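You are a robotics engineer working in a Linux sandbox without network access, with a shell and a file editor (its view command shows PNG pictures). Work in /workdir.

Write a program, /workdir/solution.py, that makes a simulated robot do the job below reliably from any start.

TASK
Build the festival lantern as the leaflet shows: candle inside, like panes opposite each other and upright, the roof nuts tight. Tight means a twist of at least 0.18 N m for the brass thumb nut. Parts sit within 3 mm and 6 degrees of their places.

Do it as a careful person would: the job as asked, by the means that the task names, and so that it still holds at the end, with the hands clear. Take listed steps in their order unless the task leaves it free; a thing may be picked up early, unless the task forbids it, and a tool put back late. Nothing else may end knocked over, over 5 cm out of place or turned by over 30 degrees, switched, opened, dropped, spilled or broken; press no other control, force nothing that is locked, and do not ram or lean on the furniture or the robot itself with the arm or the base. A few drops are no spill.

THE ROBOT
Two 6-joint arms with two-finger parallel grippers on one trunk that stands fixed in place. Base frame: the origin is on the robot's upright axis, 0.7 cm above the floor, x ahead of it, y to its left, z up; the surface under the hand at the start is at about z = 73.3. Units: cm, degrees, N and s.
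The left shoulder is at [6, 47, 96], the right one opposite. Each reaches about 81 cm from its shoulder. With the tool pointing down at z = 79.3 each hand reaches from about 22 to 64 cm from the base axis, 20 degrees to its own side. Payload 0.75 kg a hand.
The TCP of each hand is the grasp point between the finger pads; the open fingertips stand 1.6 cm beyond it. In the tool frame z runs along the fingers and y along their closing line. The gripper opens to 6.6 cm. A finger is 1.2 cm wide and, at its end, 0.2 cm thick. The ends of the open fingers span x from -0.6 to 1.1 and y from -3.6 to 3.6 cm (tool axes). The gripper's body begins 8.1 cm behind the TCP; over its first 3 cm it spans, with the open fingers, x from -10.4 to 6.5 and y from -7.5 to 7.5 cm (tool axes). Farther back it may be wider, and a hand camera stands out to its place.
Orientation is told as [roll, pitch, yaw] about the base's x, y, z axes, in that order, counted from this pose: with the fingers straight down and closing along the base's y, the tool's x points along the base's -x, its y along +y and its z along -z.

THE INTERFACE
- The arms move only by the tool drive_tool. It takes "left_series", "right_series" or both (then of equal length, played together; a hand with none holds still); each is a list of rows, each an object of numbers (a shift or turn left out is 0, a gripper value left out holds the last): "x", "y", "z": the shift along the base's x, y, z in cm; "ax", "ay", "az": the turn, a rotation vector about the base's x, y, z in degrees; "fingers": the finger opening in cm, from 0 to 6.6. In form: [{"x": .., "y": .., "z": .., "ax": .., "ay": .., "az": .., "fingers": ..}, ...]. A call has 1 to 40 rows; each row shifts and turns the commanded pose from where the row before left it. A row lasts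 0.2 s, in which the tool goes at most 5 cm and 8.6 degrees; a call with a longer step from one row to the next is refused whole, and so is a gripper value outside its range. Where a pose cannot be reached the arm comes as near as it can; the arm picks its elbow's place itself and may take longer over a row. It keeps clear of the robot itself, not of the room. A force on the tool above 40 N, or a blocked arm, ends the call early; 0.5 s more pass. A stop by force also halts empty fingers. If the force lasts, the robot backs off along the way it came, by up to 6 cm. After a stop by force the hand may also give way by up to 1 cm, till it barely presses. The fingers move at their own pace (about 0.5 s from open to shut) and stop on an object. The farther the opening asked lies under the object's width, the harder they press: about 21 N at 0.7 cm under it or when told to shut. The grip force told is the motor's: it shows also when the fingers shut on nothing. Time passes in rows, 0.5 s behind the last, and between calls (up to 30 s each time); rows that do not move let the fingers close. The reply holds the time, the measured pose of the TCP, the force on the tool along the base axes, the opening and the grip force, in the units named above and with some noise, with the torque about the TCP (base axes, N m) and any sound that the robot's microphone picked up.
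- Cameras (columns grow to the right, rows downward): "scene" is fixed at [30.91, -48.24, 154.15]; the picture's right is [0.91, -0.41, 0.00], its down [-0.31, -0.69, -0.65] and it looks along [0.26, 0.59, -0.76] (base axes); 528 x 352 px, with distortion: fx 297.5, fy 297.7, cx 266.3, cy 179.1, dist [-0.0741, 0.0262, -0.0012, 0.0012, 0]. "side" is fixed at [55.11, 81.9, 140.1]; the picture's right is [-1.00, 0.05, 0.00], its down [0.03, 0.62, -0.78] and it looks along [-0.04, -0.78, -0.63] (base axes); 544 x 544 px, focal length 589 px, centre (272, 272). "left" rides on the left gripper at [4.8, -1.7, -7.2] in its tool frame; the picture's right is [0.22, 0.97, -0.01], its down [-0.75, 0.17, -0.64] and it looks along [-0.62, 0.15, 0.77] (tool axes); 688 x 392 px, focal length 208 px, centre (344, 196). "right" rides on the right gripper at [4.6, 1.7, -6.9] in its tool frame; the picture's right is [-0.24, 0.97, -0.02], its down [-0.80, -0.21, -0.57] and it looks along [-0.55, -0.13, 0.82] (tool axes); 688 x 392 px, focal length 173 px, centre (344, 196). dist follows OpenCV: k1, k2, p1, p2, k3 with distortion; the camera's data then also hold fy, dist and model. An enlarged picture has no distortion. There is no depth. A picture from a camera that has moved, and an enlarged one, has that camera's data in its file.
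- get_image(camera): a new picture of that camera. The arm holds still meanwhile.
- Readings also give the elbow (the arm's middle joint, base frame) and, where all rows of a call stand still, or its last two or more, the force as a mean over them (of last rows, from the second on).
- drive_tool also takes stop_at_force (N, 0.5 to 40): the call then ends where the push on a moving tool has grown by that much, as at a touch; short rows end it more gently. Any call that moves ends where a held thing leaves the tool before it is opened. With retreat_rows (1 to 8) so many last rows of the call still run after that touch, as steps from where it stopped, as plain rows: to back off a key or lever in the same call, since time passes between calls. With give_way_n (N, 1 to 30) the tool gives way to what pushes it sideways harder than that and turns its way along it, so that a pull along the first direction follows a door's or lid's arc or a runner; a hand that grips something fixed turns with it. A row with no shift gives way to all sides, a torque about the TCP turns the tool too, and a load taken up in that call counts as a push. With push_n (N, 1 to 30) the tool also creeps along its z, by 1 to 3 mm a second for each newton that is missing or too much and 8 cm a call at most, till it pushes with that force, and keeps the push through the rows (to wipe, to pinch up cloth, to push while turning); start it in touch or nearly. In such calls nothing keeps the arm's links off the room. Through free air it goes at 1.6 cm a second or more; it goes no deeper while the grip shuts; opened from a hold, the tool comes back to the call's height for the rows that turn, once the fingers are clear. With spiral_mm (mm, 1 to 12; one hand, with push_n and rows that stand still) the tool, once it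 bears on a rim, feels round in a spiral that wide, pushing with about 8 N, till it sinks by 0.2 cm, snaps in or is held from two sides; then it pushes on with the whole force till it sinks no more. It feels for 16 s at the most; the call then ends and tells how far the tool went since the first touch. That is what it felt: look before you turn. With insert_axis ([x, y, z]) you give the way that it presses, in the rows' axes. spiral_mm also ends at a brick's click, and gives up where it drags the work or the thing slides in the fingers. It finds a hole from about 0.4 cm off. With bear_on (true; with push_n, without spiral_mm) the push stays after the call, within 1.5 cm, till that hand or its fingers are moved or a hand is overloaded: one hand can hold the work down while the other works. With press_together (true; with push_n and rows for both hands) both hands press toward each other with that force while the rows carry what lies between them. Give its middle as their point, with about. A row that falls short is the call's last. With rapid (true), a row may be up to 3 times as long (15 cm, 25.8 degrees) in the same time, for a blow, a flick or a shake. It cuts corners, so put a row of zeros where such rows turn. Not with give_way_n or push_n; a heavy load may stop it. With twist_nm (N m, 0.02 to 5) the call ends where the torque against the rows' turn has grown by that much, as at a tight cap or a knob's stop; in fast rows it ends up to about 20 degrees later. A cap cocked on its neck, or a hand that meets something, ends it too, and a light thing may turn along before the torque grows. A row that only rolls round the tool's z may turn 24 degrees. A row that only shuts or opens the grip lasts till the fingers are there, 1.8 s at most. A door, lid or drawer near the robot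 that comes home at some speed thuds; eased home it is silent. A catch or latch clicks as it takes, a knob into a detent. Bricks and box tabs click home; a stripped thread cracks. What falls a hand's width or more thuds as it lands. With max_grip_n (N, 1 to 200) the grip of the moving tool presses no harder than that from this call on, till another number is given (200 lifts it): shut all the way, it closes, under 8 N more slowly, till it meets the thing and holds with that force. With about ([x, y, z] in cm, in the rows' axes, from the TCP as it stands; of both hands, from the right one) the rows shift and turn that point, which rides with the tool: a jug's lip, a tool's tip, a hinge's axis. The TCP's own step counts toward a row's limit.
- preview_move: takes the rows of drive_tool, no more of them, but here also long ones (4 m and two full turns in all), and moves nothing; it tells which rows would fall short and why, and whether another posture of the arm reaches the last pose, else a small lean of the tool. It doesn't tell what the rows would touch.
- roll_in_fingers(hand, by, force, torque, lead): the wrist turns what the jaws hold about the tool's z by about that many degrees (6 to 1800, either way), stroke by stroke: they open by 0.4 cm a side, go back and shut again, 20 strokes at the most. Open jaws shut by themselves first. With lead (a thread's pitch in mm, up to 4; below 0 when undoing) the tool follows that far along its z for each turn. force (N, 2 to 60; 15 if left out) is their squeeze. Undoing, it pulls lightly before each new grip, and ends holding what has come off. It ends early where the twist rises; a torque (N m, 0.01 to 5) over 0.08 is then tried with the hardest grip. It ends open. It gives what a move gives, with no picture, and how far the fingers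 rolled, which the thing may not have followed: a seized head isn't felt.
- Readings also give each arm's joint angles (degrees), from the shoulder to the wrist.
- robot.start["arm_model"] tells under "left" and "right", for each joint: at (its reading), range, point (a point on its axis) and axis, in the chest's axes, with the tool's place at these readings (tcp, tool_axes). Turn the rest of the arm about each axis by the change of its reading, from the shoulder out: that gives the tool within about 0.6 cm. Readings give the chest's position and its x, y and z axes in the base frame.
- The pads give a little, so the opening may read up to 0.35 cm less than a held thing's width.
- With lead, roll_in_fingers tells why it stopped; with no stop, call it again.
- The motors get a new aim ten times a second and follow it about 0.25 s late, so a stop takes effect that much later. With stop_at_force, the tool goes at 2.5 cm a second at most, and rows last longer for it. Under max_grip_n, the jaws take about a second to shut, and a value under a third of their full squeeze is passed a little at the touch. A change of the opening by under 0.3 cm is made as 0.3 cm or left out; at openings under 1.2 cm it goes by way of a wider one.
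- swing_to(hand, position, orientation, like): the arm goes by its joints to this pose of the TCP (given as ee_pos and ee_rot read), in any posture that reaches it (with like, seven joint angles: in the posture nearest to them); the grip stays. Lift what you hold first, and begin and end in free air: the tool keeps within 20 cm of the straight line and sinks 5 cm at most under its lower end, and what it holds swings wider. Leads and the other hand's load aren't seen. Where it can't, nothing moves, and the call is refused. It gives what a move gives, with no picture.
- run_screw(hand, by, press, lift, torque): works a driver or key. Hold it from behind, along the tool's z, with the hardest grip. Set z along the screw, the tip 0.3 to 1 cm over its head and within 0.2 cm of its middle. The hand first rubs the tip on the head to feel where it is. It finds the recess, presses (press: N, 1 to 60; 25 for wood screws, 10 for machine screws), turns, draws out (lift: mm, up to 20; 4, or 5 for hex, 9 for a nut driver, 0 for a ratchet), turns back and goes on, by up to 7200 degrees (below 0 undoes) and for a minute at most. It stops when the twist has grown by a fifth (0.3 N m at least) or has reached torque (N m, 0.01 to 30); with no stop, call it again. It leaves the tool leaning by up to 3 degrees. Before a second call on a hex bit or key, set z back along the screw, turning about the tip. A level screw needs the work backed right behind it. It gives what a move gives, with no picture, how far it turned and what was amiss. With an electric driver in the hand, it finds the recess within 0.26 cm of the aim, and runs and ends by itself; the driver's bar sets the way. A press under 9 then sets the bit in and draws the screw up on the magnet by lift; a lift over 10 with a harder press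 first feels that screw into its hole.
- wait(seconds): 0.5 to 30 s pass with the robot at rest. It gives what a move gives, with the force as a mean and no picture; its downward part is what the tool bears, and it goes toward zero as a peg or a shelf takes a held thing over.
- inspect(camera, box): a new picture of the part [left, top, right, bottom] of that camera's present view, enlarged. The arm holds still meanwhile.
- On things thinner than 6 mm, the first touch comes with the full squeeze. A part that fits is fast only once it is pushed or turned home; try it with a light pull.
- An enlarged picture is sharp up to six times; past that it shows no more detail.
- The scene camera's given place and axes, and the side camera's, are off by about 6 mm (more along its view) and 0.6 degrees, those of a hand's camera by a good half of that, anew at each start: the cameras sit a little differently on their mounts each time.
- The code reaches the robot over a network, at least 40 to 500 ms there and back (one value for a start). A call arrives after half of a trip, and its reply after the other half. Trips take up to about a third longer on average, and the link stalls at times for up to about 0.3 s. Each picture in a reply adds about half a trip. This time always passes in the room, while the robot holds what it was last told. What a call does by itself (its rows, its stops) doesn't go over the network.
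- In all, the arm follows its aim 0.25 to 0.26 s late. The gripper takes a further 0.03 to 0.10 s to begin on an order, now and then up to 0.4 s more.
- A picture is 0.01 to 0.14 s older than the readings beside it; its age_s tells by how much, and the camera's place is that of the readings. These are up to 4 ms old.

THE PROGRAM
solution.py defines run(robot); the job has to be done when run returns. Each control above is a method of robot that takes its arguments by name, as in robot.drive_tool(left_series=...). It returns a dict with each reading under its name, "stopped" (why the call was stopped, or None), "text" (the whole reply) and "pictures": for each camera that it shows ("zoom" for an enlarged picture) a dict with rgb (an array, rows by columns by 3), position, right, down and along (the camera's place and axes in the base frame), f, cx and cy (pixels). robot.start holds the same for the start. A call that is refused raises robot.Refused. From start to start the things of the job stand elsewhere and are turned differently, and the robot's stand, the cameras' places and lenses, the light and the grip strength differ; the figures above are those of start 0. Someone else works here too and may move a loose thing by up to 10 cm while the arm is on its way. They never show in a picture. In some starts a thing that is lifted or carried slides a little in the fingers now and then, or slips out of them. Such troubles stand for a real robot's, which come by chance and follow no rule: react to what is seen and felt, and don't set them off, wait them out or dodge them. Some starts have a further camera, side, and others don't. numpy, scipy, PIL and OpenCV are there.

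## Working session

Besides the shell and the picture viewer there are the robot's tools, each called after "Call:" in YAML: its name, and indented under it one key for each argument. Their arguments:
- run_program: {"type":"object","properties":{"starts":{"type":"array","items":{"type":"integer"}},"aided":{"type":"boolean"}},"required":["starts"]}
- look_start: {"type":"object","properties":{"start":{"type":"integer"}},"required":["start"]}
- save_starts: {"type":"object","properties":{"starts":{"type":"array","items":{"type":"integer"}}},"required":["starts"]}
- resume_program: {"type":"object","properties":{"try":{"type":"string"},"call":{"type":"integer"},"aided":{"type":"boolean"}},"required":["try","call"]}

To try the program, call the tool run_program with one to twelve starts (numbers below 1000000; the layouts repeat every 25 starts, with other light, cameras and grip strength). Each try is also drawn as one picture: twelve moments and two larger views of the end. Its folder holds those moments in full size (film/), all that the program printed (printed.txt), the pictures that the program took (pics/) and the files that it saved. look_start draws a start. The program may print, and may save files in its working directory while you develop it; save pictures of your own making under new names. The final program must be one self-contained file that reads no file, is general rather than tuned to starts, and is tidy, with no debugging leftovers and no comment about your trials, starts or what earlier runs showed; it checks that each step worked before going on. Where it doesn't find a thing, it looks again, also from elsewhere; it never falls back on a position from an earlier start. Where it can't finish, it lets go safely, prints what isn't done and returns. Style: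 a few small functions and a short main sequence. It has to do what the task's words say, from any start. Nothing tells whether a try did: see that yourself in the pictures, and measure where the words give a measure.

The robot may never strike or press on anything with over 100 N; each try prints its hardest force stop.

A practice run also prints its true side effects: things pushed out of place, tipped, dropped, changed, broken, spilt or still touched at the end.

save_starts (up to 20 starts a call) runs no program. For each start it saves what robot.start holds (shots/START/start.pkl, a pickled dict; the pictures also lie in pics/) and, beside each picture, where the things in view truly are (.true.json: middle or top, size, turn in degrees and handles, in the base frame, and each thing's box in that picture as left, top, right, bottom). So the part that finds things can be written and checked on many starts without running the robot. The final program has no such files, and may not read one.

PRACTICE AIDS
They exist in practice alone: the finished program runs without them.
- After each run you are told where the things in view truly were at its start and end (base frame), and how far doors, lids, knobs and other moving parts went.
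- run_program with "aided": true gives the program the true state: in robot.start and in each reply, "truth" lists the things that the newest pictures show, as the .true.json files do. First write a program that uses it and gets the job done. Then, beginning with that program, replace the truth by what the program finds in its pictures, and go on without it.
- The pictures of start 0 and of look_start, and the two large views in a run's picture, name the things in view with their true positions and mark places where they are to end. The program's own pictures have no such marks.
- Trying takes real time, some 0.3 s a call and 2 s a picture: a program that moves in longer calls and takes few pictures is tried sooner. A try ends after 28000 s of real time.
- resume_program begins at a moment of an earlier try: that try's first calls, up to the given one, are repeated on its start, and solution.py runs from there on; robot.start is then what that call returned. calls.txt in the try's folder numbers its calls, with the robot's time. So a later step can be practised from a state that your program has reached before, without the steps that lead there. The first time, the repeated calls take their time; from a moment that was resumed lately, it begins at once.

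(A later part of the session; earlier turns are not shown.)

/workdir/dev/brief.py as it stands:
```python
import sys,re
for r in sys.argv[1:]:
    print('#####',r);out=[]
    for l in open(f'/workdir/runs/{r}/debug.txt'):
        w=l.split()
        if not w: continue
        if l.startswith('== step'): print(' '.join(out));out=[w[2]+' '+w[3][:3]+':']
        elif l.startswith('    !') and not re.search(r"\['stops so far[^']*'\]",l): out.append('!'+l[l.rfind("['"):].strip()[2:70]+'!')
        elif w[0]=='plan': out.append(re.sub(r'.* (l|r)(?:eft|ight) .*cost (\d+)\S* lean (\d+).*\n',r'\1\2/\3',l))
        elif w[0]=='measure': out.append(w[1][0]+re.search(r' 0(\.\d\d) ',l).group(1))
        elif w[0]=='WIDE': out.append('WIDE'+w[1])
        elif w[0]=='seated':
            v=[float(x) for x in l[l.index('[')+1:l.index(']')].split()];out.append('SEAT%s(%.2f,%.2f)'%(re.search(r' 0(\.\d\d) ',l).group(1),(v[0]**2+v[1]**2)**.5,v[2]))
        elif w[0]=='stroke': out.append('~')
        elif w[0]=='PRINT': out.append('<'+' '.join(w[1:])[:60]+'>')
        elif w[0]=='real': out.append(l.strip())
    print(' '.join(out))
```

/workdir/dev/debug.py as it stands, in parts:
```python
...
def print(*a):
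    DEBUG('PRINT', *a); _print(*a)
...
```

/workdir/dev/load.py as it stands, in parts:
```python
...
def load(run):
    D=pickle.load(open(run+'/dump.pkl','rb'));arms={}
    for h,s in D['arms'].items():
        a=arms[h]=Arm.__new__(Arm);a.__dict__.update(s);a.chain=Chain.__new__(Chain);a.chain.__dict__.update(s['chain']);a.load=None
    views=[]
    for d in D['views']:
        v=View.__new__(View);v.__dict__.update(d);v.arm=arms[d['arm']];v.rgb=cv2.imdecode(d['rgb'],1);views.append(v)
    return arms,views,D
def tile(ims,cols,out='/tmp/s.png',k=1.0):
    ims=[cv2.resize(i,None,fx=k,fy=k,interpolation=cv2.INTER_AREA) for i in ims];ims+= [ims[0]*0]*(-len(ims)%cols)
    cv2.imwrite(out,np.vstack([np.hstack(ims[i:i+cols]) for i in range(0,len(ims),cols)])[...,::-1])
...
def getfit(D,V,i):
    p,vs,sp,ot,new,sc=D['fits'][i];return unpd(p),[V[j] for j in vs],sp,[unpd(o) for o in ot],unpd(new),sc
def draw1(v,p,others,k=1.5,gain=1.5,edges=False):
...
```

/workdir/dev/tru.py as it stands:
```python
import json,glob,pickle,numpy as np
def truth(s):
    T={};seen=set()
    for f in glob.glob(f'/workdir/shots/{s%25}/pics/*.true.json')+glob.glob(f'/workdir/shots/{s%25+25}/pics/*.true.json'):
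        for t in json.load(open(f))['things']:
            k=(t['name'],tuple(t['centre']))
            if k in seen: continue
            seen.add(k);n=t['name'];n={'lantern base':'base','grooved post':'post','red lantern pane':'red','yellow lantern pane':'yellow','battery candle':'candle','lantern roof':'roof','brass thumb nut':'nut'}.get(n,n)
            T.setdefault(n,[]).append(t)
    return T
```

Call:
run_program:
  starts: [25,36,38,39,40,43,45,46,49,28]

```text
start 25: the program ran to its end; ended at 2954 s after 1317 calls; force stops 0; side effects: none; picture: runs/048_start25/film.png
truly, at the start (base frame, cm): lantern base middle [59.2, 9.7, 80.8], turned -99.0 degrees; grooved post middle [47.3, 45.4, 80.0], turned 91.0 degrees; grooved post middle [54.0, 45.9, 80.0], turned -35.0 degrees; grooved post middle [59.1, 42.8, 80.0], turned -69.0 degrees; grooved post middle [64.3, 43.8, 80.0], turned -117.0 degrees; red lantern pane middle [49.1, 30.9, 79.9], turned -83.0 degrees; yellow lantern pane middle [60.9, 32.2, 79.9], turned -83.0 degrees; red lantern pane middle [55.0, 31.6, 79.9], turned -83.0 degrees; yellow lantern pane middle [66.8, 32.9, 79.9], turned -83.0 degrees; battery candle middle [56.8, -27.2, 76.9], turned 111.0 degrees; lantern roof middle [62.1, -13.7, 76.3], turned -94.0 degrees; brass thumb nut middle [46.4, -4.9, 74.2], turned 81.0 degrees; brass thumb nut middle [47.5, -10.3, 74.2], turned 72.0 degrees; brass thumb nut middle [41.1, -15.6, 74.2], turned 49.0 degrees; brass thumb nut middle [47.2, -27.4, 74.2], turned 61.0 degrees; pine parts board middle [57.7, 36.4, 74.8], turned -83.0 degrees
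truly, at the end (base frame, cm): lantern base middle [28.8, 3.8, 80.8], turned -117.0 degrees; grooved post middle [31.2, -3.5, 81.2], turned 63.0 degrees; grooved post middle [21.5, 1.4, 81.2], turned -28.0 degrees; grooved post middle [36.1, 6.2, 81.2], turned -117.0 degrees; grooved post middle [26.4, 11.1, 81.2], turned -117.0 degrees; red lantern pane middle [31.2, 8.6, 81.1], turned -27.0 degrees; yellow lantern pane middle [23.9, 6.2, 81.1], turned -117.0 degrees; red lantern pane middle [26.4, -1.1, 81.1], turned -27.0 degrees; yellow lantern pane middle [33.7, 1.2, 81.1], turned 63.0 degrees; battery candle middle [28.7, 3.7, 79.1], turned 159.0 degrees; lantern roof middle [28.9, 3.8, 89.8], turned -27.0 degrees; brass thumb nut middle [31.2, -3.5, 88.4], turned 75.0 degrees; brass thumb nut middle [36.1, 6.2, 88.4], turned 62.0 degrees; brass thumb nut middle [21.5, 1.4, 88.4], turned 58.0 degrees; brass thumb nut middle [26.4, 11.1, 88.4], turned -126.0 degrees; yellow walnut dish middle [46.6, -50.2, 75.0], turned 167.0 degrees

start 36: the program ran to its end; ended at 4084 s after 1796 calls; force stops 0; side effects: none; picture: runs/048_start36/film.png
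truly, at the start (base frame, cm): lantern base middle [58.2, -16.2, 81.2], turned -85.0 degrees; grooved post middle [40.7, 20.8, 80.3], turned 81.0 degrees; grooved post middle [46.9, 19.5, 80.3], turned -100.0 degrees; grooved post middle [51.5, 19.9, 80.3], turned -86.0 degrees; grooved post middle [57.4, 21.4, 80.3], turned -63.0 degrees; red lantern pane middle [42.1, 7.4, 80.3], turned -85.0 degrees; yellow lantern pane middle [48.4, 8.0, 80.3], turned -85.0 degrees; red lantern pane middle [54.7, 8.5, 80.3], turned -85.0 degrees; yellow lantern pane middle [61.1, 9.1, 80.3], turned -85.0 degrees; battery candle middle [53.9, -40.6, 77.0], turned 119.0 degrees; lantern roof middle [67.4, -40.7, 76.3], turned -63.0 degrees; brass thumb nut middle [66.1, -27.5, 74.1], turned 78.0 degrees; brass thumb nut middle [48.1, -35.2, 74.1], turned 49.0 degrees; brass thumb nut middle [49.4, -50.9, 74.1], turned 114.0 degrees; brass thumb nut middle [41.9, -47.8, 74.1], turned 108.0 degrees; large socket wheel middle [37.4, 53.8, 74.9], turned -54.0 degrees
truly, at the end (base frame, cm): lantern base middle [27.0, -1.4, 81.2], turned -101.0 degrees; grooved post middle [22.4, 5.4, 81.6], turned -15.0 degrees; grooved post middle [33.8, 3.1, 81.6], turned 169.0 degrees; grooved post middle [20.1, -6.1, 81.6], turned 169.0 degrees; grooved post middle [31.6, -8.3, 81.6], turned -101.0 degrees; red lantern pane middle [28.1, 4.2, 81.5], turned -11.0 degrees; yellow lantern pane middle [21.2, -0.4, 81.5], turned -101.0 degrees; red lantern pane middle [25.7, -7.2, 81.5], turned -11.0 degrees; yellow lantern pane middle [32.7, -2.7, 81.5], turned -101.0 degrees; battery candle middle [27.0, -1.4, 79.4], turned -162.0 degrees; lantern roof middle [27.1, -1.4, 90.8], turned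 -11.0 degrees; brass thumb nut middle [20.1, -6.0, 89.3], turned -17.0 degrees; brass thumb nut middle [33.8, 3.1, 89.3], turned -76.0 degrees; brass thumb nut middle [31.5, -8.3, 89.3], turned 15.0 degrees; brass thumb nut middle [22.4, 5.4, 89.3], turned 26.0 degrees; small socket wheel middle [22.2, 43.3, 74.8], turned -95.0 degrees
Mishap: the right arm was stopped: stopped in row 5 (right hand): the held thing left the tool; the commanded pose is now the measured one.
Mishap: the yellow pane does not go in.
Mishap: the roof is not where it was.

start 38: the program ran to its end; ended at 3178 s after 1364 calls; force stops 0; side effects: none; picture: runs/048_start38/film.png
truly, at the start (base frame, cm): lantern base middle [59.5, 8.9, 80.6], turned -72.0 degrees; grooved post middle [45.2, 40.7, 79.8], turned 85.0 degrees; grooved post middle [49.7, 42.6, 79.8], turned 98.0 degrees; grooved post middle [53.3, 38.8, 79.8], turned -119.0 degrees; grooved post middle [60.9, 38.0, 79.8], turned -90.0 degrees; red lantern pane middle [42.0, 30.8, 79.8], turned -105.0 degrees; yellow lantern pane middle [52.8, 28.0, 79.8], turned -105.0 degrees; red lantern pane middle [47.4, 29.4, 79.8], turned -105.0 degrees; yellow lantern pane middle [58.2, 26.6, 79.8], turned -105.0 degrees; battery candle middle [51.0, -19.7, 77.0], turned 78.0 degrees; lantern roof middle [61.8, -7.9, 76.4], turned -77.0 degrees; brass thumb nut middle [42.2, 5.6, 74.4], turned 109.0 degrees; brass thumb nut middle [51.1, -11.8, 74.4], turned 76.0 degrees; brass thumb nut middle [41.5, -8.0, 74.4], turned 69.0 degrees; brass thumb nut middle [56.2, -28.0, 74.4], turned 77.0 degrees; pine parts board middle [51.0, 32.8, 75.0], turned -105.0 degrees
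truly, at the end (base frame, cm): lantern base middle [30.8, 4.2, 80.6], turned -34.0 degrees; grooved post middle [37.9, 5.6, 80.9], turned 56.0 degrees; grooved post middle [23.7, 2.9, 80.9], turned 54.0 degrees; grooved post middle [32.1, -2.9, 80.9], turned 56.0 degrees; grooved post middle [29.5, 11.3, 80.9], turned -125.0 degrees; red lantern pane middle [26.5, 7.1, 80.9], turned -124.0 degrees; yellow lantern pane middle [27.9, -0.1, 80.9], turned -34.0 degrees; red lantern pane middle [35.1, 1.4, 80.9], turned -124.0 degrees; yellow lantern pane middle [33.7, 8.4, 80.9], turned -34.0 degrees; battery candle middle [30.8, 4.2, 79.0], turned 101.0 degrees; lantern roof middle [30.8, 4.3, 89.0], turned -34.0 degrees; brass thumb nut middle [37.9, 5.6, 87.7], turned -5.0 degrees; brass thumb nut middle [29.4, 11.3, 87.7], turned 52.0 degrees; brass thumb nut middle [32.1, -2.8, 87.7], turned 8.0 degrees; brass thumb nut middle [23.7, 2.9, 87.7], turned 50.0 degrees; yellow walnut dish middle [50.5, -53.9, 75.4], turned -158.0 degrees
Mishap: the right arm was stopped: stopped in row 9 (right hand): the held thing left the tool; the commanded pose is now the measured one.

start 39: the program ran to its end; ended at 2555 s after 1310 calls; force stops 0; side effects: lantern post0 is still touched; picture: runs/048_start39/film.png
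truly, at the start (base frame, cm): lantern base middle [58.0, 10.0, 82.6], turned -73.0 degrees; grooved post middle [45.4, 40.9, 81.7], turned -80.0 degrees; grooved post middle [52.0, 43.4, 81.7], turned -7.0 degrees; grooved post middle [60.1, 41.3, 81.7], turned 179.0 degrees; grooved post middle [65.9, 41.0, 81.7], turned 140.0 degrees; red lantern pane middle [48.2, 28.6, 81.6], turned -85.0 degrees; yellow lantern pane middle [61.0, 29.7, 81.6], turned -85.0 degrees; red lantern pane middle [54.6, 29.1, 81.6], turned -85.0 degrees; yellow lantern pane middle [67.4, 30.2, 81.6], turned -85.0 degrees; battery candle middle [73.1, -25.3, 78.4], turned 125.0 degrees; lantern roof middle [63.9, -10.3, 77.7], turned -81.0 degrees; brass thumb nut middle [46.0, -4.0, 75.4], turned 143.0 degrees; brass thumb nut middle [52.1, -13.0, 75.4], turned 71.0 degrees; brass thumb nut middle [48.6, -20.1, 75.4], turned 80.0 degrees; brass thumb nut middle [55.6, -24.9, 75.4], turned 91.0 degrees; pine parts board middle [57.6, 34.3, 76.1], turned -85.0 degrees
truly, at the end (base frame, cm): lantern base middle [26.9, 3.6, 82.6], turned -37.0 degrees; grooved post middle [45.3, 40.7, 81.7], turned -79.0 degrees; grooved post middle [25.7, 11.9, 83.0], turned -36.0 degrees; grooved post middle [35.1, 4.9, 83.0], turned 143.0 degrees; grooved post middle [65.9, 41.0, 81.7], turned 140.0 degrees; red lantern pane middle [48.1, 28.6, 81.6], turned -85.0 degrees; yellow lantern pane middle [61.0, 29.7, 81.6], turned -85.0 degrees; red lantern pane middle [54.6, 29.1, 81.6], turned -85.0 degrees; yellow lantern pane middle [67.4, 30.2, 81.6], turned -85.0 degrees; battery candle middle [26.9, 3.7, 80.7], turned -2.0 degrees; lantern roof middle [63.9, -10.3, 77.7], turned -81.0 degrees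; brass thumb nut middle [31.2, -26.1, 75.4], turned 84.0 degrees; brass thumb nut middle [52.1, -13.0, 75.4], turned 71.0 degrees; brass thumb nut middle [48.6, -20.1, 75.4], turned 80.0 degrees; brass thumb nut middle [55.6, -24.9, 75.4], turned 91.0 degrees; pine parts board middle [57.6, 34.3, 76.1], turned -85.0 degrees
Mishap: the post does not go in.
Mishap: the post does not go in.
Mishap: the post does not go in.
Mishap: the post does not go in.
Mishap: the post does not go in.
Not built in: post, post, red pane, red pane, yellow pane, yellow pane, roof, nut, nut, nut, nut

start 40: the program ran to its end; ended at 2836 s after 1365 calls; force stops 0; side effects: none; picture: runs/048_start40/film.png
truly, at the start (base frame, cm): lantern base middle [55.6, -12.4, 80.6], turned -123.0 degrees; grooved post middle [40.6, 26.6, 79.8], turned 173.0 degrees; grooved post middle [45.8, 28.0, 79.8], turned -14.0 degrees; grooved post middle [51.9, 26.6, 79.8], turned -107.0 degrees; grooved post middle [58.7, 23.0, 79.8], turned 63.0 degrees; red lantern pane middle [40.4, 15.8, 79.7], turned -97.0 degrees; yellow lantern pane middle [46.1, 15.1, 79.7], turned -97.0 degrees; red lantern pane middle [51.7, 14.3, 79.7], turned -97.0 degrees; yellow lantern pane middle [57.4, 13.6, 79.7], turned -97.0 degrees; battery candle middle [59.0, -50.5, 76.8], turned 101.0 degrees; lantern roof middle [57.8, -36.1, 76.2], turned -89.0 degrees; brass thumb nut middle [37.9, -22.8, 74.2], turned 117.0 degrees; brass thumb nut middle [38.0, -28.7, 74.2], turned 86.0 degrees; brass thumb nut middle [31.7, -38.4, 74.2], turned 52.0 degrees; brass thumb nut middle [45.4, -47.2, 74.2], turned 115.0 degrees; pine parts board middle [49.6, 18.9, 74.7], turned -97.0 degrees
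truly, at the end (base frame, cm): lantern base middle [27.1, 2.5, 80.6], turned 155.0 degrees; grooved post middle [24.6, 9.5, 80.9], turned 154.0 degrees; grooved post middle [34.1, 5.0, 80.9], turned -25.0 degrees; grooved post middle [29.6, -4.5, 80.9], turned -115.0 degrees; grooved post middle [20.1, 0.0, 80.9], turned -26.0 degrees; red lantern pane middle [31.8, 0.2, 80.9], turned -115.0 degrees; yellow lantern pane middle [29.2, 7.2, 80.9], turned -25.0 degrees; red lantern pane middle [22.3, 4.7, 80.9], turned -115.0 degrees; yellow lantern pane middle [24.9, -2.3, 80.9], turned 155.0 degrees; battery candle middle [27.0, 2.4, 78.9], turned 167.0 degrees; lantern roof middle [27.1, 2.5, 89.3], turned -24.0 degrees; brass thumb nut middle [24.6, 9.5, 87.8], turned 102.0 degrees; brass thumb nut middle [29.6, -4.5, 87.8], turned 47.0 degrees; brass thumb nut middle [34.1, 5.0, 87.8], turned 16.0 degrees; brass thumb nut middle [20.1, 0.0, 87.8], turned 142.0 degrees; small socket wheel middle [30.6, 59.4, 75.0], turned -114.0 degrees

start 43: the program ran to its end; ended at 3777 s after 1906 calls; force stops 0; side effects: none; picture: runs/048_start43/film.png
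truly, at the start (base frame, cm): lantern base middle [51.6, 5.2, 82.0], turned -56.0 degrees; grooved post middle [47.3, 38.2, 81.2], turned -57.0 degrees; grooved post middle [52.5, 36.6, 81.2], turned -114.0 degrees; grooved post middle [59.4, 39.6, 81.2], turned -28.0 degrees; grooved post middle [63.0, 37.7, 81.2], turned 167.0 degrees; red lantern pane middle [49.5, 25.4, 81.1], turned -88.0 degrees; yellow lantern pane middle [60.9, 25.8, 81.1], turned -88.0 degrees; red lantern pane middle [55.2, 25.6, 81.1], turned -88.0 degrees; yellow lantern pane middle [66.6, 26.1, 81.1], turned -88.0 degrees; battery candle middle [72.6, -30.9, 78.2], turned 76.0 degrees; lantern roof middle [62.1, -16.9, 77.6], turned -100.0 degrees; brass thumb nut middle [45.1, -10.3, 75.6], turned 69.0 degrees; brass thumb nut middle [49.5, -13.1, 75.6], turned 107.0 degrees; brass thumb nut middle [43.5, -26.4, 75.6], turned 67.0 degrees; brass thumb nut middle [45.5, -30.2, 75.6], turned 96.0 degrees; small socket wheel middle [27.4, 73.8, 76.4], turned -76.0 degrees
truly, at the end (base frame, cm): lantern base middle [30.8, 3.7, 82.0], turned -50.0 degrees; grooved post middle [30.2, -3.7, 82.3], turned -140.0 degrees; grooved post middle [31.6, 11.0, 82.3], turned -141.0 degrees; grooved post middle [23.5, 4.4, 82.3], turned -50.0 degrees; grooved post middle [38.2, 3.0, 82.3], turned 130.0 degrees; red lantern pane middle [27.5, 7.7, 82.3], turned -140.0 degrees; yellow lantern pane middle [26.8, 0.3, 82.3], turned 129.0 degrees; red lantern pane middle [34.1, -0.4, 82.3], turned -140.0 degrees; yellow lantern pane middle [34.8, 7.0, 82.3], turned -51.0 degrees; battery candle middle [30.8, 3.7, 80.3], turned -21.0 degrees; lantern roof middle [30.9, 3.7, 90.6], turned -50.0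 degrees; brass thumb nut middle [23.5, 4.4, 89.2], turned -177.0 degrees; brass thumb nut middle [31.5, 11.0, 89.2], turned -157.0 degrees; brass thumb nut middle [30.2, -3.7, 89.2], turned -178.0 degrees; brass thumb nut middle [38.2, 3.0, 89.2], turned -129.0 degrees; white melon seed dish middle [43.9, -41.5, 76.5], turned -50.0 degrees
Mishap: the candle is not where it was.
Mishap: the right arm was stopped: stopped in row 10 (right hand): the held thing left the tool; the commanded pose is now the measured one.

start 45: the program ran to its end; ended at 3532 s after 1762 calls; force stops 0; side effects: none; picture: runs/048_start45/film.png
truly, at the start (base frame, cm): lantern base middle [55.9, -0.3, 80.7], turned -119.0 degrees; grooved post middle [49.0, 40.3, 79.8], turned -72.0 degrees; grooved post middle [56.0, 40.7, 79.8], turned -112.0 degrees; grooved post middle [60.2, 38.9, 79.8], turned -13.0 degrees; grooved post middle [67.4, 37.5, 79.8], turned 36.0 degrees; red lantern pane middle [47.1, 28.2, 79.8], turned -105.0 degrees; yellow lantern pane middle [58.7, 25.1, 79.8], turned -105.0 degrees; red lantern pane middle [52.9, 26.6, 79.8], turned -105.0 degrees; yellow lantern pane middle [64.5, 23.5, 79.8], turned -105.0 degrees; battery candle middle [63.8, -39.5, 76.7], turned 71.0 degrees; lantern roof middle [59.4, -27.0, 76.1], turned -86.0 degrees; brass thumb nut middle [42.6, -9.1, 74.0], turned 53.0 degrees; brass thumb nut middle [48.8, -17.1, 74.0], turned 64.0 degrees; brass thumb nut middle [34.2, -22.0, 74.0], turned 62.0 degrees; brass thumb nut middle [51.0, -40.4, 74.0], turned 55.0 degrees; pine parts board middle [57.2, 30.1, 74.6], turned -105.0 degrees
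truly, at the end (base frame, cm): lantern base middle [29.8, 4.5, 80.7], turned -146.0 degrees; grooved post middle [31.4, 12.2, 81.0], turned -144.0 degrees; grooved post middle [37.5, 3.0, 81.0], turned -146.0 degrees; grooved post middle [28.3, -3.1, 81.0], turned -57.0 degrees; grooved post middle [22.2, 6.0, 81.0], turned -56.0 degrees; red lantern pane middle [34.4, 7.6, 81.0], turned -56.0 degrees; yellow lantern pane middle [26.8, 9.1, 81.0], turned -147.0 degrees; red lantern pane middle [25.3, 1.5, 81.0], turned -56.0 degrees; yellow lantern pane middle [32.9, -0.1, 81.0], turned -146.0 degrees; battery candle middle [29.8, 4.6, 78.9], turned 78.0 degrees; lantern roof middle [29.9, 4.5, 89.8], turned -56.0 degrees; brass thumb nut middle [22.2, 6.0, 88.3], turned -147.0 degrees; brass thumb nut middle [37.5, 3.0, 88.3], turned -141.0 degrees; brass thumb nut middle [31.4, 12.2, 88.3], turned -101.0 degrees; brass thumb nut middle [28.3, -3.1, 88.3], turned 120.0 degrees; white melon seed dish middle [45.7, -47.7, 74.8], turned -12.0 degrees
Mishap: the right arm was stopped: stopped in row 1 (right hand): the held thing left the tool; the commanded pose is now the measured one.
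Mishap: the left arm was stopped: stopped in row 4 (left hand): the held thing left the tool; the commanded pose is now the measured one.

start 46: the program ran to its end; ended at 2142 s after 1153 calls; force stops 0; side effects: none; picture: runs/048_start46/film.png
truly, at the start (base frame, cm): lantern base middle [62.8, 12.7, 81.5], turned -56.0 degrees; grooved post middle [41.4, 40.7, 80.7], turned 124.0 degrees; grooved post middle [44.6, 44.5, 80.7], turned -21.0 degrees; grooved post middle [50.3, 41.1, 80.7], turned 82.0 degrees; grooved post middle [58.1, 40.9, 80.7], turned 34.0 degrees; red lantern pane middle [40.2, 30.0, 80.6], turned -89.0 degrees; yellow lantern pane middle [52.3, 30.3, 80.6], turned -89.0 degrees; red lantern pane middle [46.3, 30.1, 80.6], turned -89.0 degrees; yellow lantern pane middle [58.3, 30.4, 80.6], turned -89.0 degrees; battery candle middle [60.9, -28.4, 77.6], turned 126.0 degrees; lantern roof middle [65.3, -14.5, 76.9], turned -69.0 degrees; brass thumb nut middle [39.9, 1.1, 74.8], turned 97.0 degrees; brass thumb nut middle [48.8, -13.6, 74.8], turned 61.0 degrees; brass thumb nut middle [49.3, -21.1, 74.8], turned 67.0 degrees; brass thumb nut middle [38.7, -19.0, 74.8], turned 94.0 degrees; orange kumquat dish middle [54.1, -60.7, 75.7], turned 8.0 degrees
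truly, at the end (base frame, cm): lantern base middle [30.4, -0.5, 81.5], turned -62.0 degrees; grooved post middle [23.0, 1.8, 81.9], turned 29.0 degrees; grooved post middle [44.1, 44.7, 80.7], turned -21.0 degrees; grooved post middle [37.9, -2.8, 81.9], turned 28.0 degrees; grooved post middle [32.8, 6.9, 81.9], turned -62.0 degrees; red lantern pane middle [40.3, 30.0, 80.6], turned -89.0 degrees; yellow lantern pane middle [52.3, 30.3, 80.6], turned -89.0 degrees; red lantern pane middle [46.3, 30.1, 80.6], turned -89.0 degrees; yellow lantern pane middle [58.3, 30.4, 80.6], turned -89.0 degrees; battery candle middle [30.4, -0.5, 79.8], turned 140.0 degrees; lantern roof middle [65.3, -14.5, 76.9], turned -69.0 degrees; brass thumb nut middle [20.0, 49.6, 75.2], turned 178.0 degrees; brass thumb nut middle [48.8, -13.6, 74.8], turned 61.0 degrees; brass thumb nut middle [49.3, -21.1, 74.8], turned 67.0 degrees; brass thumb nut middle [38.7, -19.0, 74.8], turned 94.0 degrees; white melon seed dish middle [49.4, -37.0, 75.7], turned 21.0 degrees
Mishap: the left arm was stopped: stopped in row 6 (left hand): the held thing left the tool; the commanded pose is now the measured one.
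Mishap: the left arm was stopped: stopped in row 6 (left hand): the held thing left the tool; the commanded pose is now the measured one.
Mishap: the base is not where it was.
Mishap: the post does not go in.
Mishap: the post does not go in.
Mishap: the post does not go in.
Mishap: the post does not go in.
Not built in: post, red pane, red pane, yellow pane, yellow pane, roof, nut, nut, nut, nut

start 49: the program ran to its end; ended at 1188 s after 638 calls; force stops 0; side effects: lantern candle on the floor; picture: runs/048_start49/film.png
truly, at the start (base frame, cm): lantern base middle [57.9, -2.3, 80.5], turned -67.0 degrees; grooved post middle [50.2, 36.5, 79.7], turned 169.0 degrees; grooved post middle [56.0, 31.3, 79.7], turned 170.0 degrees; grooved post middle [59.9, 30.2, 79.7], turned -155.0 degrees; grooved post middle [67.9, 30.7, 79.7], turned 144.0 degrees; red lantern pane middle [47.3, 22.7, 79.7], turned -107.0 degrees; yellow lantern pane middle [58.3, 19.4, 79.7], turned -107.0 degrees; red lantern pane middle [51.4, 22.8, 79.7], turned -117.0 degrees; yellow lantern pane middle [63.8, 17.7, 79.7], turned -107.0 degrees; battery candle middle [44.0, -43.4, 76.7], turned 77.0 degrees; lantern roof middle [60.3, -25.0, 76.1], turned -102.0 degrees; brass thumb nut middle [41.7, -11.1, 74.1], turned 78.0 degrees; brass thumb nut middle [48.9, -20.2, 74.1], turned 114.0 degrees; brass thumb nut middle [40.9, -25.6, 74.1], turned 102.0 degrees; brass thumb nut middle [45.2, -31.5, 74.1], turned 90.0 degrees; small socket wheel middle [34.3, 69.1, 74.9], turned -32.0 degrees
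truly, at the end (base frame, cm): lantern base middle [31.9, 46.7, 80.5], turned 10.0 degrees; grooved post middle [36.2, 52.8, 80.9], turned -169.0 degrees; grooved post middle [25.8, 50.9, 80.9], turned -169.0 degrees; grooved post middle [27.7, 40.5, 80.9], turned -167.0 degrees; grooved post middle [68.4, 30.1, 79.7], turned 144.0 degrees; red lantern pane middle [50.5, 28.6, 80.9], turned -97.0 degrees; yellow lantern pane middle [58.4, 19.3, 79.6], turned -107.0 degrees; red lantern pane middle [53.3, 22.2, 76.3], turned -107.0 degrees; yellow lantern pane middle [63.8, 17.7, 79.6], turned -107.0 degrees; battery candle middle [-50.0, 31.9, 1.1], turned 114.0 degrees; lantern roof middle [60.3, -25.0, 76.1], turned -102.0 degrees; brass thumb nut middle [30.2, -26.0, 74.1], turned 62.0 degrees; brass thumb nut middle [48.9, -20.2, 74.1], turned 114.0 degrees; brass thumb nut middle [40.9, -25.6, 74.1], turned 102.0 degrees; brass thumb nut middle [45.2, -31.5, 74.1], turned 90.0 degrees; pine parts board middle [56.5, 24.4, 74.7], turned -107.0 degrees
Mishap: the base is not where it was.
Mishap: the base is not to be seen.
Mishap: the base is not to be seen.
Mishap: the base is not to be seen.
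Mishap: the base is not to be seen.
Not built in: post, red pane, red pane, yellow pane, yellow pane, roof, nut, nut, nut, nut

start 28: the program ran to its end; ended at 3165 s after 1606 calls; force stops 0; side effects: none; picture: runs/048_start28/film.png
truly, at the start (base frame, cm): lantern base middle [62.3, 12.4, 81.9], turned -50.0 degrees; grooved post middle [48.2, 40.6, 81.1], turned -100.0 degrees; grooved post middle [55.7, 43.0, 81.1], turned -82.0 degrees; grooved post middle [60.2, 41.2, 81.1], turned -176.0 degrees; grooved post middle [64.4, 40.5, 81.1], turned -75.0 degrees; red lantern pane middle [47.8, 31.7, 81.1], turned -94.0 degrees; yellow lantern pane middle [58.9, 30.9, 81.1], turned -94.0 degrees; red lantern pane middle [53.3, 31.3, 81.1], turned -94.0 degrees; yellow lantern pane middle [64.4, 30.5, 81.1], turned -94.0 degrees; battery candle middle [67.1, -27.3, 78.3], turned 102.0 degrees; lantern roof middle [65.9, -16.1, 77.7], turned -73.0 degrees; brass thumb nut middle [39.4, 5.6, 75.7], turned 49.0 degrees; brass thumb nut middle [45.1, -13.4, 75.7], turned 113.0 degrees; brass thumb nut middle [52.0, -12.1, 75.7], turned 71.0 degrees; brass thumb nut middle [52.3, -27.2, 75.7], turned 131.0 degrees; small socket wheel middle [33.8, 83.0, 76.5], turned -37.0 degrees
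truly, at the end (base frame, cm): lantern base middle [29.1, 3.3, 81.9], turned -49.0 degrees; grooved post middle [36.3, 2.8, 82.2], turned -139.0 degrees; grooved post middle [21.9, 3.8, 82.2], turned -139.0 degrees; grooved post middle [29.6, 10.5, 82.2], turned 133.0 degrees; grooved post middle [28.6, -3.9, 82.2], turned -139.0 degrees; red lantern pane middle [25.7, 7.1, 82.2], turned -139.0 degrees; yellow lantern pane middle [25.3, -0.1, 82.2], turned -49.0 degrees; red lantern pane middle [32.5, -0.6, 82.2], turned -139.0 degrees; yellow lantern pane middle [32.9, 6.6, 82.2], turned 131.0 degrees; battery candle middle [29.0, 3.3, 80.3], turned 127.0 degrees; lantern roof middle [29.1, 3.4, 90.3], turned -49.0 degrees; brass thumb nut middle [36.2, 2.8, 89.0], turned -11.0 degrees; brass thumb nut middle [29.6, 10.5, 89.0], turned 157.0 degrees; brass thumb nut middle [21.9, 3.8, 89.0], turned 83.0 degrees; brass thumb nut middle [52.3, -27.2, 75.7], turned 131.0 degrees; white melon seed dish middle [42.2, -37.0, 76.7], turned -41.0 degrees
Mishap: no hand can take the nut there.
Mishap: no hand can take the nut there.
Mishap: no hand can take the nut there.
Mishap: no hand can take the nut there.
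Mishap: no hand can take the nut there.
Not built in: nut
```

```bash
cd /workdir; python3 dev/brief.py 048_start39 048_start46 048_start49 | cut -c1-260; cat > dev/inslog.py <<'E'
# usage: inslog.py RUN STEP N  -> the first N insertion attempts of a step
import sys,re
r,k,N=sys.argv[1],sys.argv[2],int(sys.argv[3]);on=False;n=0
for l in open(f'/workdir/runs/{r}/debug.txt'):
    w=l.split()
    if not w: continue
    num=lambda: [float(x) for x in l[l.index('[')+1:l.index(']')].split()]
    if l.startswith('== step'): on=w[2]==k
    if not on: continue
    if w[0]=='plan': print(l.strip()[:200])
    if w[:2]==['.','fit']: f=w[2]
    elif w[:2]==['measure','base']: b=num();ba=w[2]
    elif w[0]=='measure': m=num();ma=re.search(r' 0(\.\d\d) ',l).group(1)
    if w[0]=='seen':
        n+=1
        if n<=N: print('\n f%s base %s %.2f %.2f %.2f r%.1f %.1f %.1f load %s %.2f %.2f %.2f r%.1f %.1f %.1f |'%(f,ba,*b,ma,*m),end='')
    if w[0]=='down' and n<=N: v=num();print(' (%.2f %.2f %.1f %.0f)'%(*v,float(w[-1])),end='')
print()
E
```

```text
##### 048_start39
r5/0 n.69 n.68 b.55 b.57 b.52 b.54
0 can: r41/35 c.70 c.70 r29/0 c.67 c.65 b.50 c.44 b.51 SEAT.40(0.03,-0.01)
1 pos: l0/0 p.81 p.83 b.57 p.61 b.57 SEAT.68(0.03,-0.01)
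2 pos: l0/0 p.83 p.83 b.55 p.64 b.60 SEAT.62(0.01,-0.01)
3 pos: l1/0 p.86 p.86 b.58 p.60 b.58 p.62 b.57 p.61 b.58 p.62 b.57 p.61 b.56 p.61 b.57 p.61 b.57 p.62 <Mishap: the post does not go in.>
4 pos: b.57 p.62 b.56 p.62 b.56 p.62 b.56 p.61 b.57 p.59 b.56 p.60 b.56 p.59 b.55 p.60 <Mishap: the post does not go in.>
5 pos: b.56 p.61 b.55 p.61 b.55 p.60 b.56 p.58 b.56 p.61 b.56 p.61 b.53 p.58 b.55 p.60 <Mishap: the post does not go in.>
6 pos: b.56 p.60 b.55 p.59 b.56 p.60 b.56 p.60 b.55 p.60 b.55 p.60 b.55 p.60 b.54 p.59 <Mishap: the post does not go in.>
7 pos: b.54 p.61 b.54 p.61 b.53 p.60 b.54 p.60 b.54 p.59 b.55 p.61 b.54 p.59 b.55 p.61 <Mishap: the post does not go in.> <Not built in: post, post, red pane, red pane, yellow pane, y> real 2738
##### 048_start46
l1/0 n.69 n.70 !heard: thud', 'stopped in row 6 (left hand): the held thing left the! <Mishap: the left arm was stopped: stopped in row 6 (left han> b.68 b.73 b.66 b.68
0 can: r2/0 c.72 c.68 b.62 c.45 b.62 SEAT.44(0.04,-0.04)
1 pos: l0/0 p.86 p.87 b.67 p.71 b.69 SEAT.77(0.01,-0.00)
2 pos: l1/0 p.83 p.83 b.65 p.72 b.67 SEAT.73(0.05,-0.01)
3 pos: l1/0 p.85 p.85 !stopped in row 6 (left hand): the held thing left the tool; the comm! <Mishap: the left arm was stopped: stopped in row 6 (left han>
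4 pos: l1/0 p.88 p.85 b.66 p.75 b.67 SEAT.74(0.02,0.00)
5 pos: l1/0 p.84 p.84 b.62 p.69 b.63 p.70 b.17 <Mishap: the base is not where it was.>
6 pos: b.61 p.44 b.63 WIDE0.35 p.49 b.61 p.62 b.65 p.67 b.65 p.68 b.63 p.67 b.63 p.69 b.65 p.68 <Mishap: the post does not go in.>
7 pos: b.60 p.68 b.64 p.69 b.64 p.70 b.64 p.69 b.62 p.69 b.63 p.68 b.63 p.69 b.62 p.69 <Mishap: the post does not go in.>
8 pos: b.63 p.70 b.61 p.68 b.61 p.68 b.63 p.68 b.60 p.68 b.61 p.68 b.63 p.67 b.63 p.69 <Mishap: the post does not go in.>
9 pos: b.63 p.69 b.62 p.69 b.62 p.69 b.62 p.69 b.63 p.69 b.63 p.70 b.63 p.68 b.63 p.69 <Mishap: the post does not go in.> <Not built in: post, red pane, red pane, yellow pane, yellow > real 2267
##### 048_start49
r5/0 n.77 n.75 b.74 b.76 b.67 b.69
0 can: r10/0 c.69 c.70 b.64 c.48 b.67 SEAT.47(0.02,-0.04)
1 pos: l0/0 p.85 p.89 b.68 p.71 b.69 p.73 b.67 p.73 b.66 p.74 b.68 p.75 b.68 SEAT.82(0.02,0.00)
2 pos: l0/0 p.83 p.85 b.69 p.71 b.65 p.71 b.70 SEAT.72(0.02,-0.01)
3 pos: l2/0 p.84 p.84 b.66 p.73 b.65 p.73 b.67 SEAT.75(0.03,-0.02)
4 pos: l16/15 p.80 p.83 b.63 p.71 b.22 <Mishap: the base is not where it was.> <Mishap: the base is not to be seen.> <Mishap: the base is not to be seen.> <Mishap: the base is not to be seen.> !heard: thud']! <Mishap: the base is not to be seen.> <Not built in
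```

```bash
cd /workdir && python3 dev/inslog.py 048_start39 3 5; python3 dev/inslog.py 048_start46 5 3; python3 dev/inslog.py 048_start46 7 3; python3 dev/inslog.py 048_start49 4 3;  python3 dev/inslog.py 048_start49 1 4
```

```text
plan post left [45.68 40.93] cost 1.59 lean 0.00 [ -8.83  17.64 103.84   0.8   58.88 -17.17] [-73.67  25.62  88.15   0.71  66.7  -30.9 ]

 f131 base 0.58 0.00 0.00 -0.01 r0.0 -0.1 0.0 load .60 0.08 0.04 0.17 r0.0 0.6 -0.9 | (0.01 0.07 14.6 1) (-0.03 -0.03 14.2 1) (-0.06 -0.02 14.0 0) (0.10 -0.04 13.5 2) (0.03 -0.01 13.2 0) (0.04 -0.00 12.8 0) (0.06 -0.05 12.3 1) (0.01 0.02 11.4 2) (0.03 0.04 10.6 2) (0.02 0.01 9.5 2) (0.02 0.00 8.3 1) (-0.02 0.03 7.2 1) (0.11 -0.18 6.4 15)
 f135 base 0.58 -0.00 -0.01 0.02 r0.0 -0.1 0.0 load .62 0.05 0.22 0.01 r1.2 -0.5 0.1 | (0.01 -0.07 14.4 2) (-0.02 0.06 14.2 2) (-0.06 0.01 13.8 1) (-0.05 -0.03 13.6 1) (-0.04 0.01 13.2 -1) (-0.05 -0.03 13.0 1) (-0.04 -0.03 12.3 0) (-0.04 -0.02 11.6 2) (-0.02 -0.02 10.6 1) (-0.02 -0.07 9.5 1) (-0.02 0.03 8.4 2) (-0.01 0.03 7.1 1) (0.09 -0.14 6.4 10)
 f139 base 0.57 -0.01 -0.01 -0.02 r0.1 -0.1 0.1 load .61 0.06 0.14 0.02 r0.8 -0.2 0.2 | (0.08 0.05 14.4 1) (-0.08 0.00 14.2 1) (-0.03 -0.04 14.0 1) (-0.05 0.13 13.6 1) (-0.02 -0.02 13.1 1) (-0.04 0.08 12.7 2) (-0.03 0.04 12.2 1) (-0.03 0.00 11.7 3) (0.01 0.06 10.6 1) (0.04 0.10 9.5 1) (0.04 0.07 8.3 2) (0.04 0.10 7.1 1) (0.15 -0.04 6.4 13)
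 f143 base 0.58 -0.03 -0.02 -0.00 r0.1 -0.1 0.1 load .62 0.03 0.23 -0.03 r1.2 -0.2 -0.0 | (0.01 0.10 14.5 1) (0.01 0.03 14.2 2) (0.04 0.01 13.7 2) (0.00 -0.03 13.5 -0) (0.03 -0.05 13.3 1) (0.01 0.02 12.8 2) (0.01 -0.07 12.3 1) (-0.04 -0.05 11.6 2) (-0.09 -0.06 10.7 1) (-0.08 -0.05 9.5 1) (-0.04 -0.09 8.4 2) (-0.04 -0.07 7.2 2) (0.08 -0.17 6.4 11)
 f147 base 0.57 0.02 0.02 -0.00 r0.1 -0.1 0.0 load .61 -0.05 0.12 0.05 r0.8 0.3 -0.2 | (0.07 -0.00 14.5 2) (0.04 -0.01 14.2 0) (-0.01 0.10 13.9 1) (0.00 0.03 13.8 0) (0.01 0.03 13.2 1) (0.02 0.05 12.7 1) (0.03 -0.03 12.4 2) (0.05 0.01 11.5 2) (0.08 -0.02 10.7 2) (0.11 -0.01 9.5 1) (0.09 0.01 8.4 2) (0.09 0.01 7.2 2) (0.19 -0.19 6.4 14)
plan post left [44.05 44.35] cost 1.09 lean 0.00 [ -3.23  16.61 108.25  -1.75  54.42  18.91] [-66.03  42.97  59.72  -1.92  76.49  -5.26]

 f220 base 0.62 0.00 0.02 -0.01 r0.1 0.2 0.0 load .69 -0.01 0.08 -1.21 r0.2 0.1 1.4 | (-0.06 0.08 13.2 3) (-0.04 0.06 13.1 1) (-0.01 0.06 13.1 -4) (-0.01 0.01 12.7 2) (-0.03 0.02 12.2 3) (-0.04 -0.02 11.8 2) (-0.06 -0.00 11.2 1) (-0.01 0.01 10.5 1) (-0.01 -0.03 9.6 2) (0.01 -0.06 8.3 1) (0.03 -0.11 7.4 2) (0.08 -0.14 6.8 5)
 f224 base 0.63 -0.01 -0.02 0.02 r0.1 0.1 0.1 load .70 -0.05 0.19 -0.02 r0.7 -0.0 2.2 | (-0.06 -0.08 13.6 2) (0.11 -0.06 13.5 -3) (-0.03 0.04 12.9 3) (-0.04 0.06 12.5 2) (0.01 -0.01 12.2 2) (-0.01 -0.04 11.7 2) (-0.08 0.09 11.2 2) (-0.07 0.06 10.5 2) (-0.06 -0.02 9.5 2) (-0.05 -0.03 8.9 2) (0.06 -0.23 8.5 12)

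 f266 base 0.60 -0.04 -0.04 0.10 r0.1 0.1 0.3 load .68 -0.00 0.14 -0.00 r0.8 -0.1 -0.5 | (-0.04 -0.15 13.6 -3) (-0.09 0.06 12.9 -4) (-0.09 -0.00 12.7 -1) (-0.04 -0.13 12.9 -2) (-0.03 -0.05 12.5 -4) (0.01 -0.13 12.2 5)
 f270 base 0.64 0.01 0.02 -0.01 r0.1 0.1 -0.1 load .69 0.06 -0.07 0.03 r-0.3 -0.2 0.3 | (-0.02 -0.04 13.6 3) (0.12 0.03 13.5 -4) (-0.02 0.02 13.1 -3) (0.04 0.08 12.6 3) (0.04 0.06 12.5 -3) (0.10 -0.03 12.2 -3) (0.12 -0.05 12.2 8)
 f274 base 0.64 0.00 0.01 -0.01 r0.1 0.1 0.0 load .70 -0.01 -0.09 -0.03 r-0.7 -0.1 0.0 | (-0.00 -0.09 13.9 -4) (-0.06 0.01 13.2 2) (0.03 -0.01 12.8 2) (-0.06 -0.02 12.6 1) (0.12 -0.05 12.6 -1) (0.04 -0.15 12.2 4) (0.04 -0.17 12.2 2)
plan post left [67.75 30.72] cost 16.92 lean 15.00 [-12.18  61.46  30.75  -8.54  73.49  23.84] [-65.69  35.41  77.11   0.15  52.24 -11.27]

 f105 base 0.63 0.02 0.01 -0.04 r0.3 0.3 0.1 load .71 0.21 -0.05 0.16 r0.1 -0.5 -0.1 | (0.16 -0.36 13.5 0) (-0.00 -0.19 12.9 1) (-0.01 -0.10 12.6 0) (0.03 -0.12 12.3 1) (0.00 -0.11 12.0 2) (0.10 -0.09 11.7 2) (0.12 -0.10 11.1 1) (0.12 -0.16 10.3 3) (0.19 -0.16 9.4 1) (0.19 -0.14 8.4 2) (0.34 -0.38 7.6 10) (-0.18 0.29 1.6 1) (-0.33 0.37 1.0 -0) (-0.34 0.32 0.7 -0) (-0.41 0.38 0.3 -0) (-0.29 0.24 0.2 1) (-0.16 0.10 0.2 3) (0.14 -0.11 0.2 7)
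plan post left [49.89 36.57] cost 0.61 lean 0.00 [-12.52  28.53  91.07  -2.07  59.9   -6.15] [-54.03  44.48  59.26  -2.19  75.68   0.14]

 f48 base 0.68 -0.01 -0.01 -0.01 r0.4 0.3 0.0 load .71 0.00 -0.07 0.05 r0.5 0.5 -1.1 | (-0.49 0.58 12.5 -0) (-0.25 0.37 12.8 -3) (-0.02 0.06 12.5 13)
 f52 base 0.69 0.02 -0.00 -0.01 r0.3 0.3 -0.0 load .73 0.11 0.23 -0.00 r1.3 -0.1 -0.4 | (-0.18 0.05 12.6 1) (-0.13 -0.05 12.4 1) (0.05 0.09 12.4 0) (0.09 0.01 12.2 1) (0.09 0.06 12.3 1) (0.12 -0.03 11.7 2) (0.12 0.01 10.6 2) (0.16 -0.02 10.0 1) (0.19 -0.05 9.2 -0) (0.24 -0.15 8.3 1) (0.33 -0.22 7.6 7)
 f56 base 0.67 0.03 -0.04 -0.01 r0.3 0.3 -0.2 load .73 -0.01 0.32 0.00 r2.0 -0.1 -0.1 | (-0.01 -0.11 13.0 1) (-0.00 -0.12 12.7 1) (0.12 -0.00 12.5 0) (0.07 -0.03 12.2 1) (0.09 -0.02 11.8 2) (0.05 -0.03 11.4 0) (0.11 -0.10 11.2 1) (0.18 -0.17 10.8 2)
 f60 base 0.66 0.01 -0.01 -0.02 r0.3 0.3 0.0 load .74 0.04 0.16 -0.02 r0.9 0.0 0.1 | (-0.04 -0.20 13.1 2) (-0.01 -0.04 12.7 2) (0.02 -0.09 12.6 2) (-0.01 -0.06 12.2 2) (0.03 -0.12 11.8 2) (0.02 -0.07 11.4 1) (0.06 -0.13 10.8 0) (0.08 -0.13 10.1 -0) (0.11 -0.16 9.3 0) (0.16 -0.22 8.4 1) (0.18 -0.21 7.0 1) (0.26 -0.27 6.3 6)
```

```bash
cd /workdir && ls runs/048_start39/film; cat > /tmp/a.py <<'E'
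exec(open('/workdir/dev/load.py').read())
arms,V,D=load('runs/048_start39');p,vs,sp,ot,new,sc=getfit(D,V,131)
ims=[draw1(v,new,ot,1,1.6) for v in vs[::2]]
F=sorted(glob.glob('runs/048_start39/film/*'))
ims+=[cv2.resize(cv2.convertScaleAbs(cv2.imread(f)[...,::-1],alpha=1.5),(688,392)) for f in (F[4],F[6])]
tile(ims,2)
E
OMP_NUM_THREADS=1 python3 /tmp/a.py
```

```text
00_0s.png
01_56s.png
02_115s.png
03_242s.png
04_379s.png
05_591s.png
06_861s.png
07_1063s.png
08_1311s.png
09_1704s.png
10_2097s.png
11_2555s.png
```

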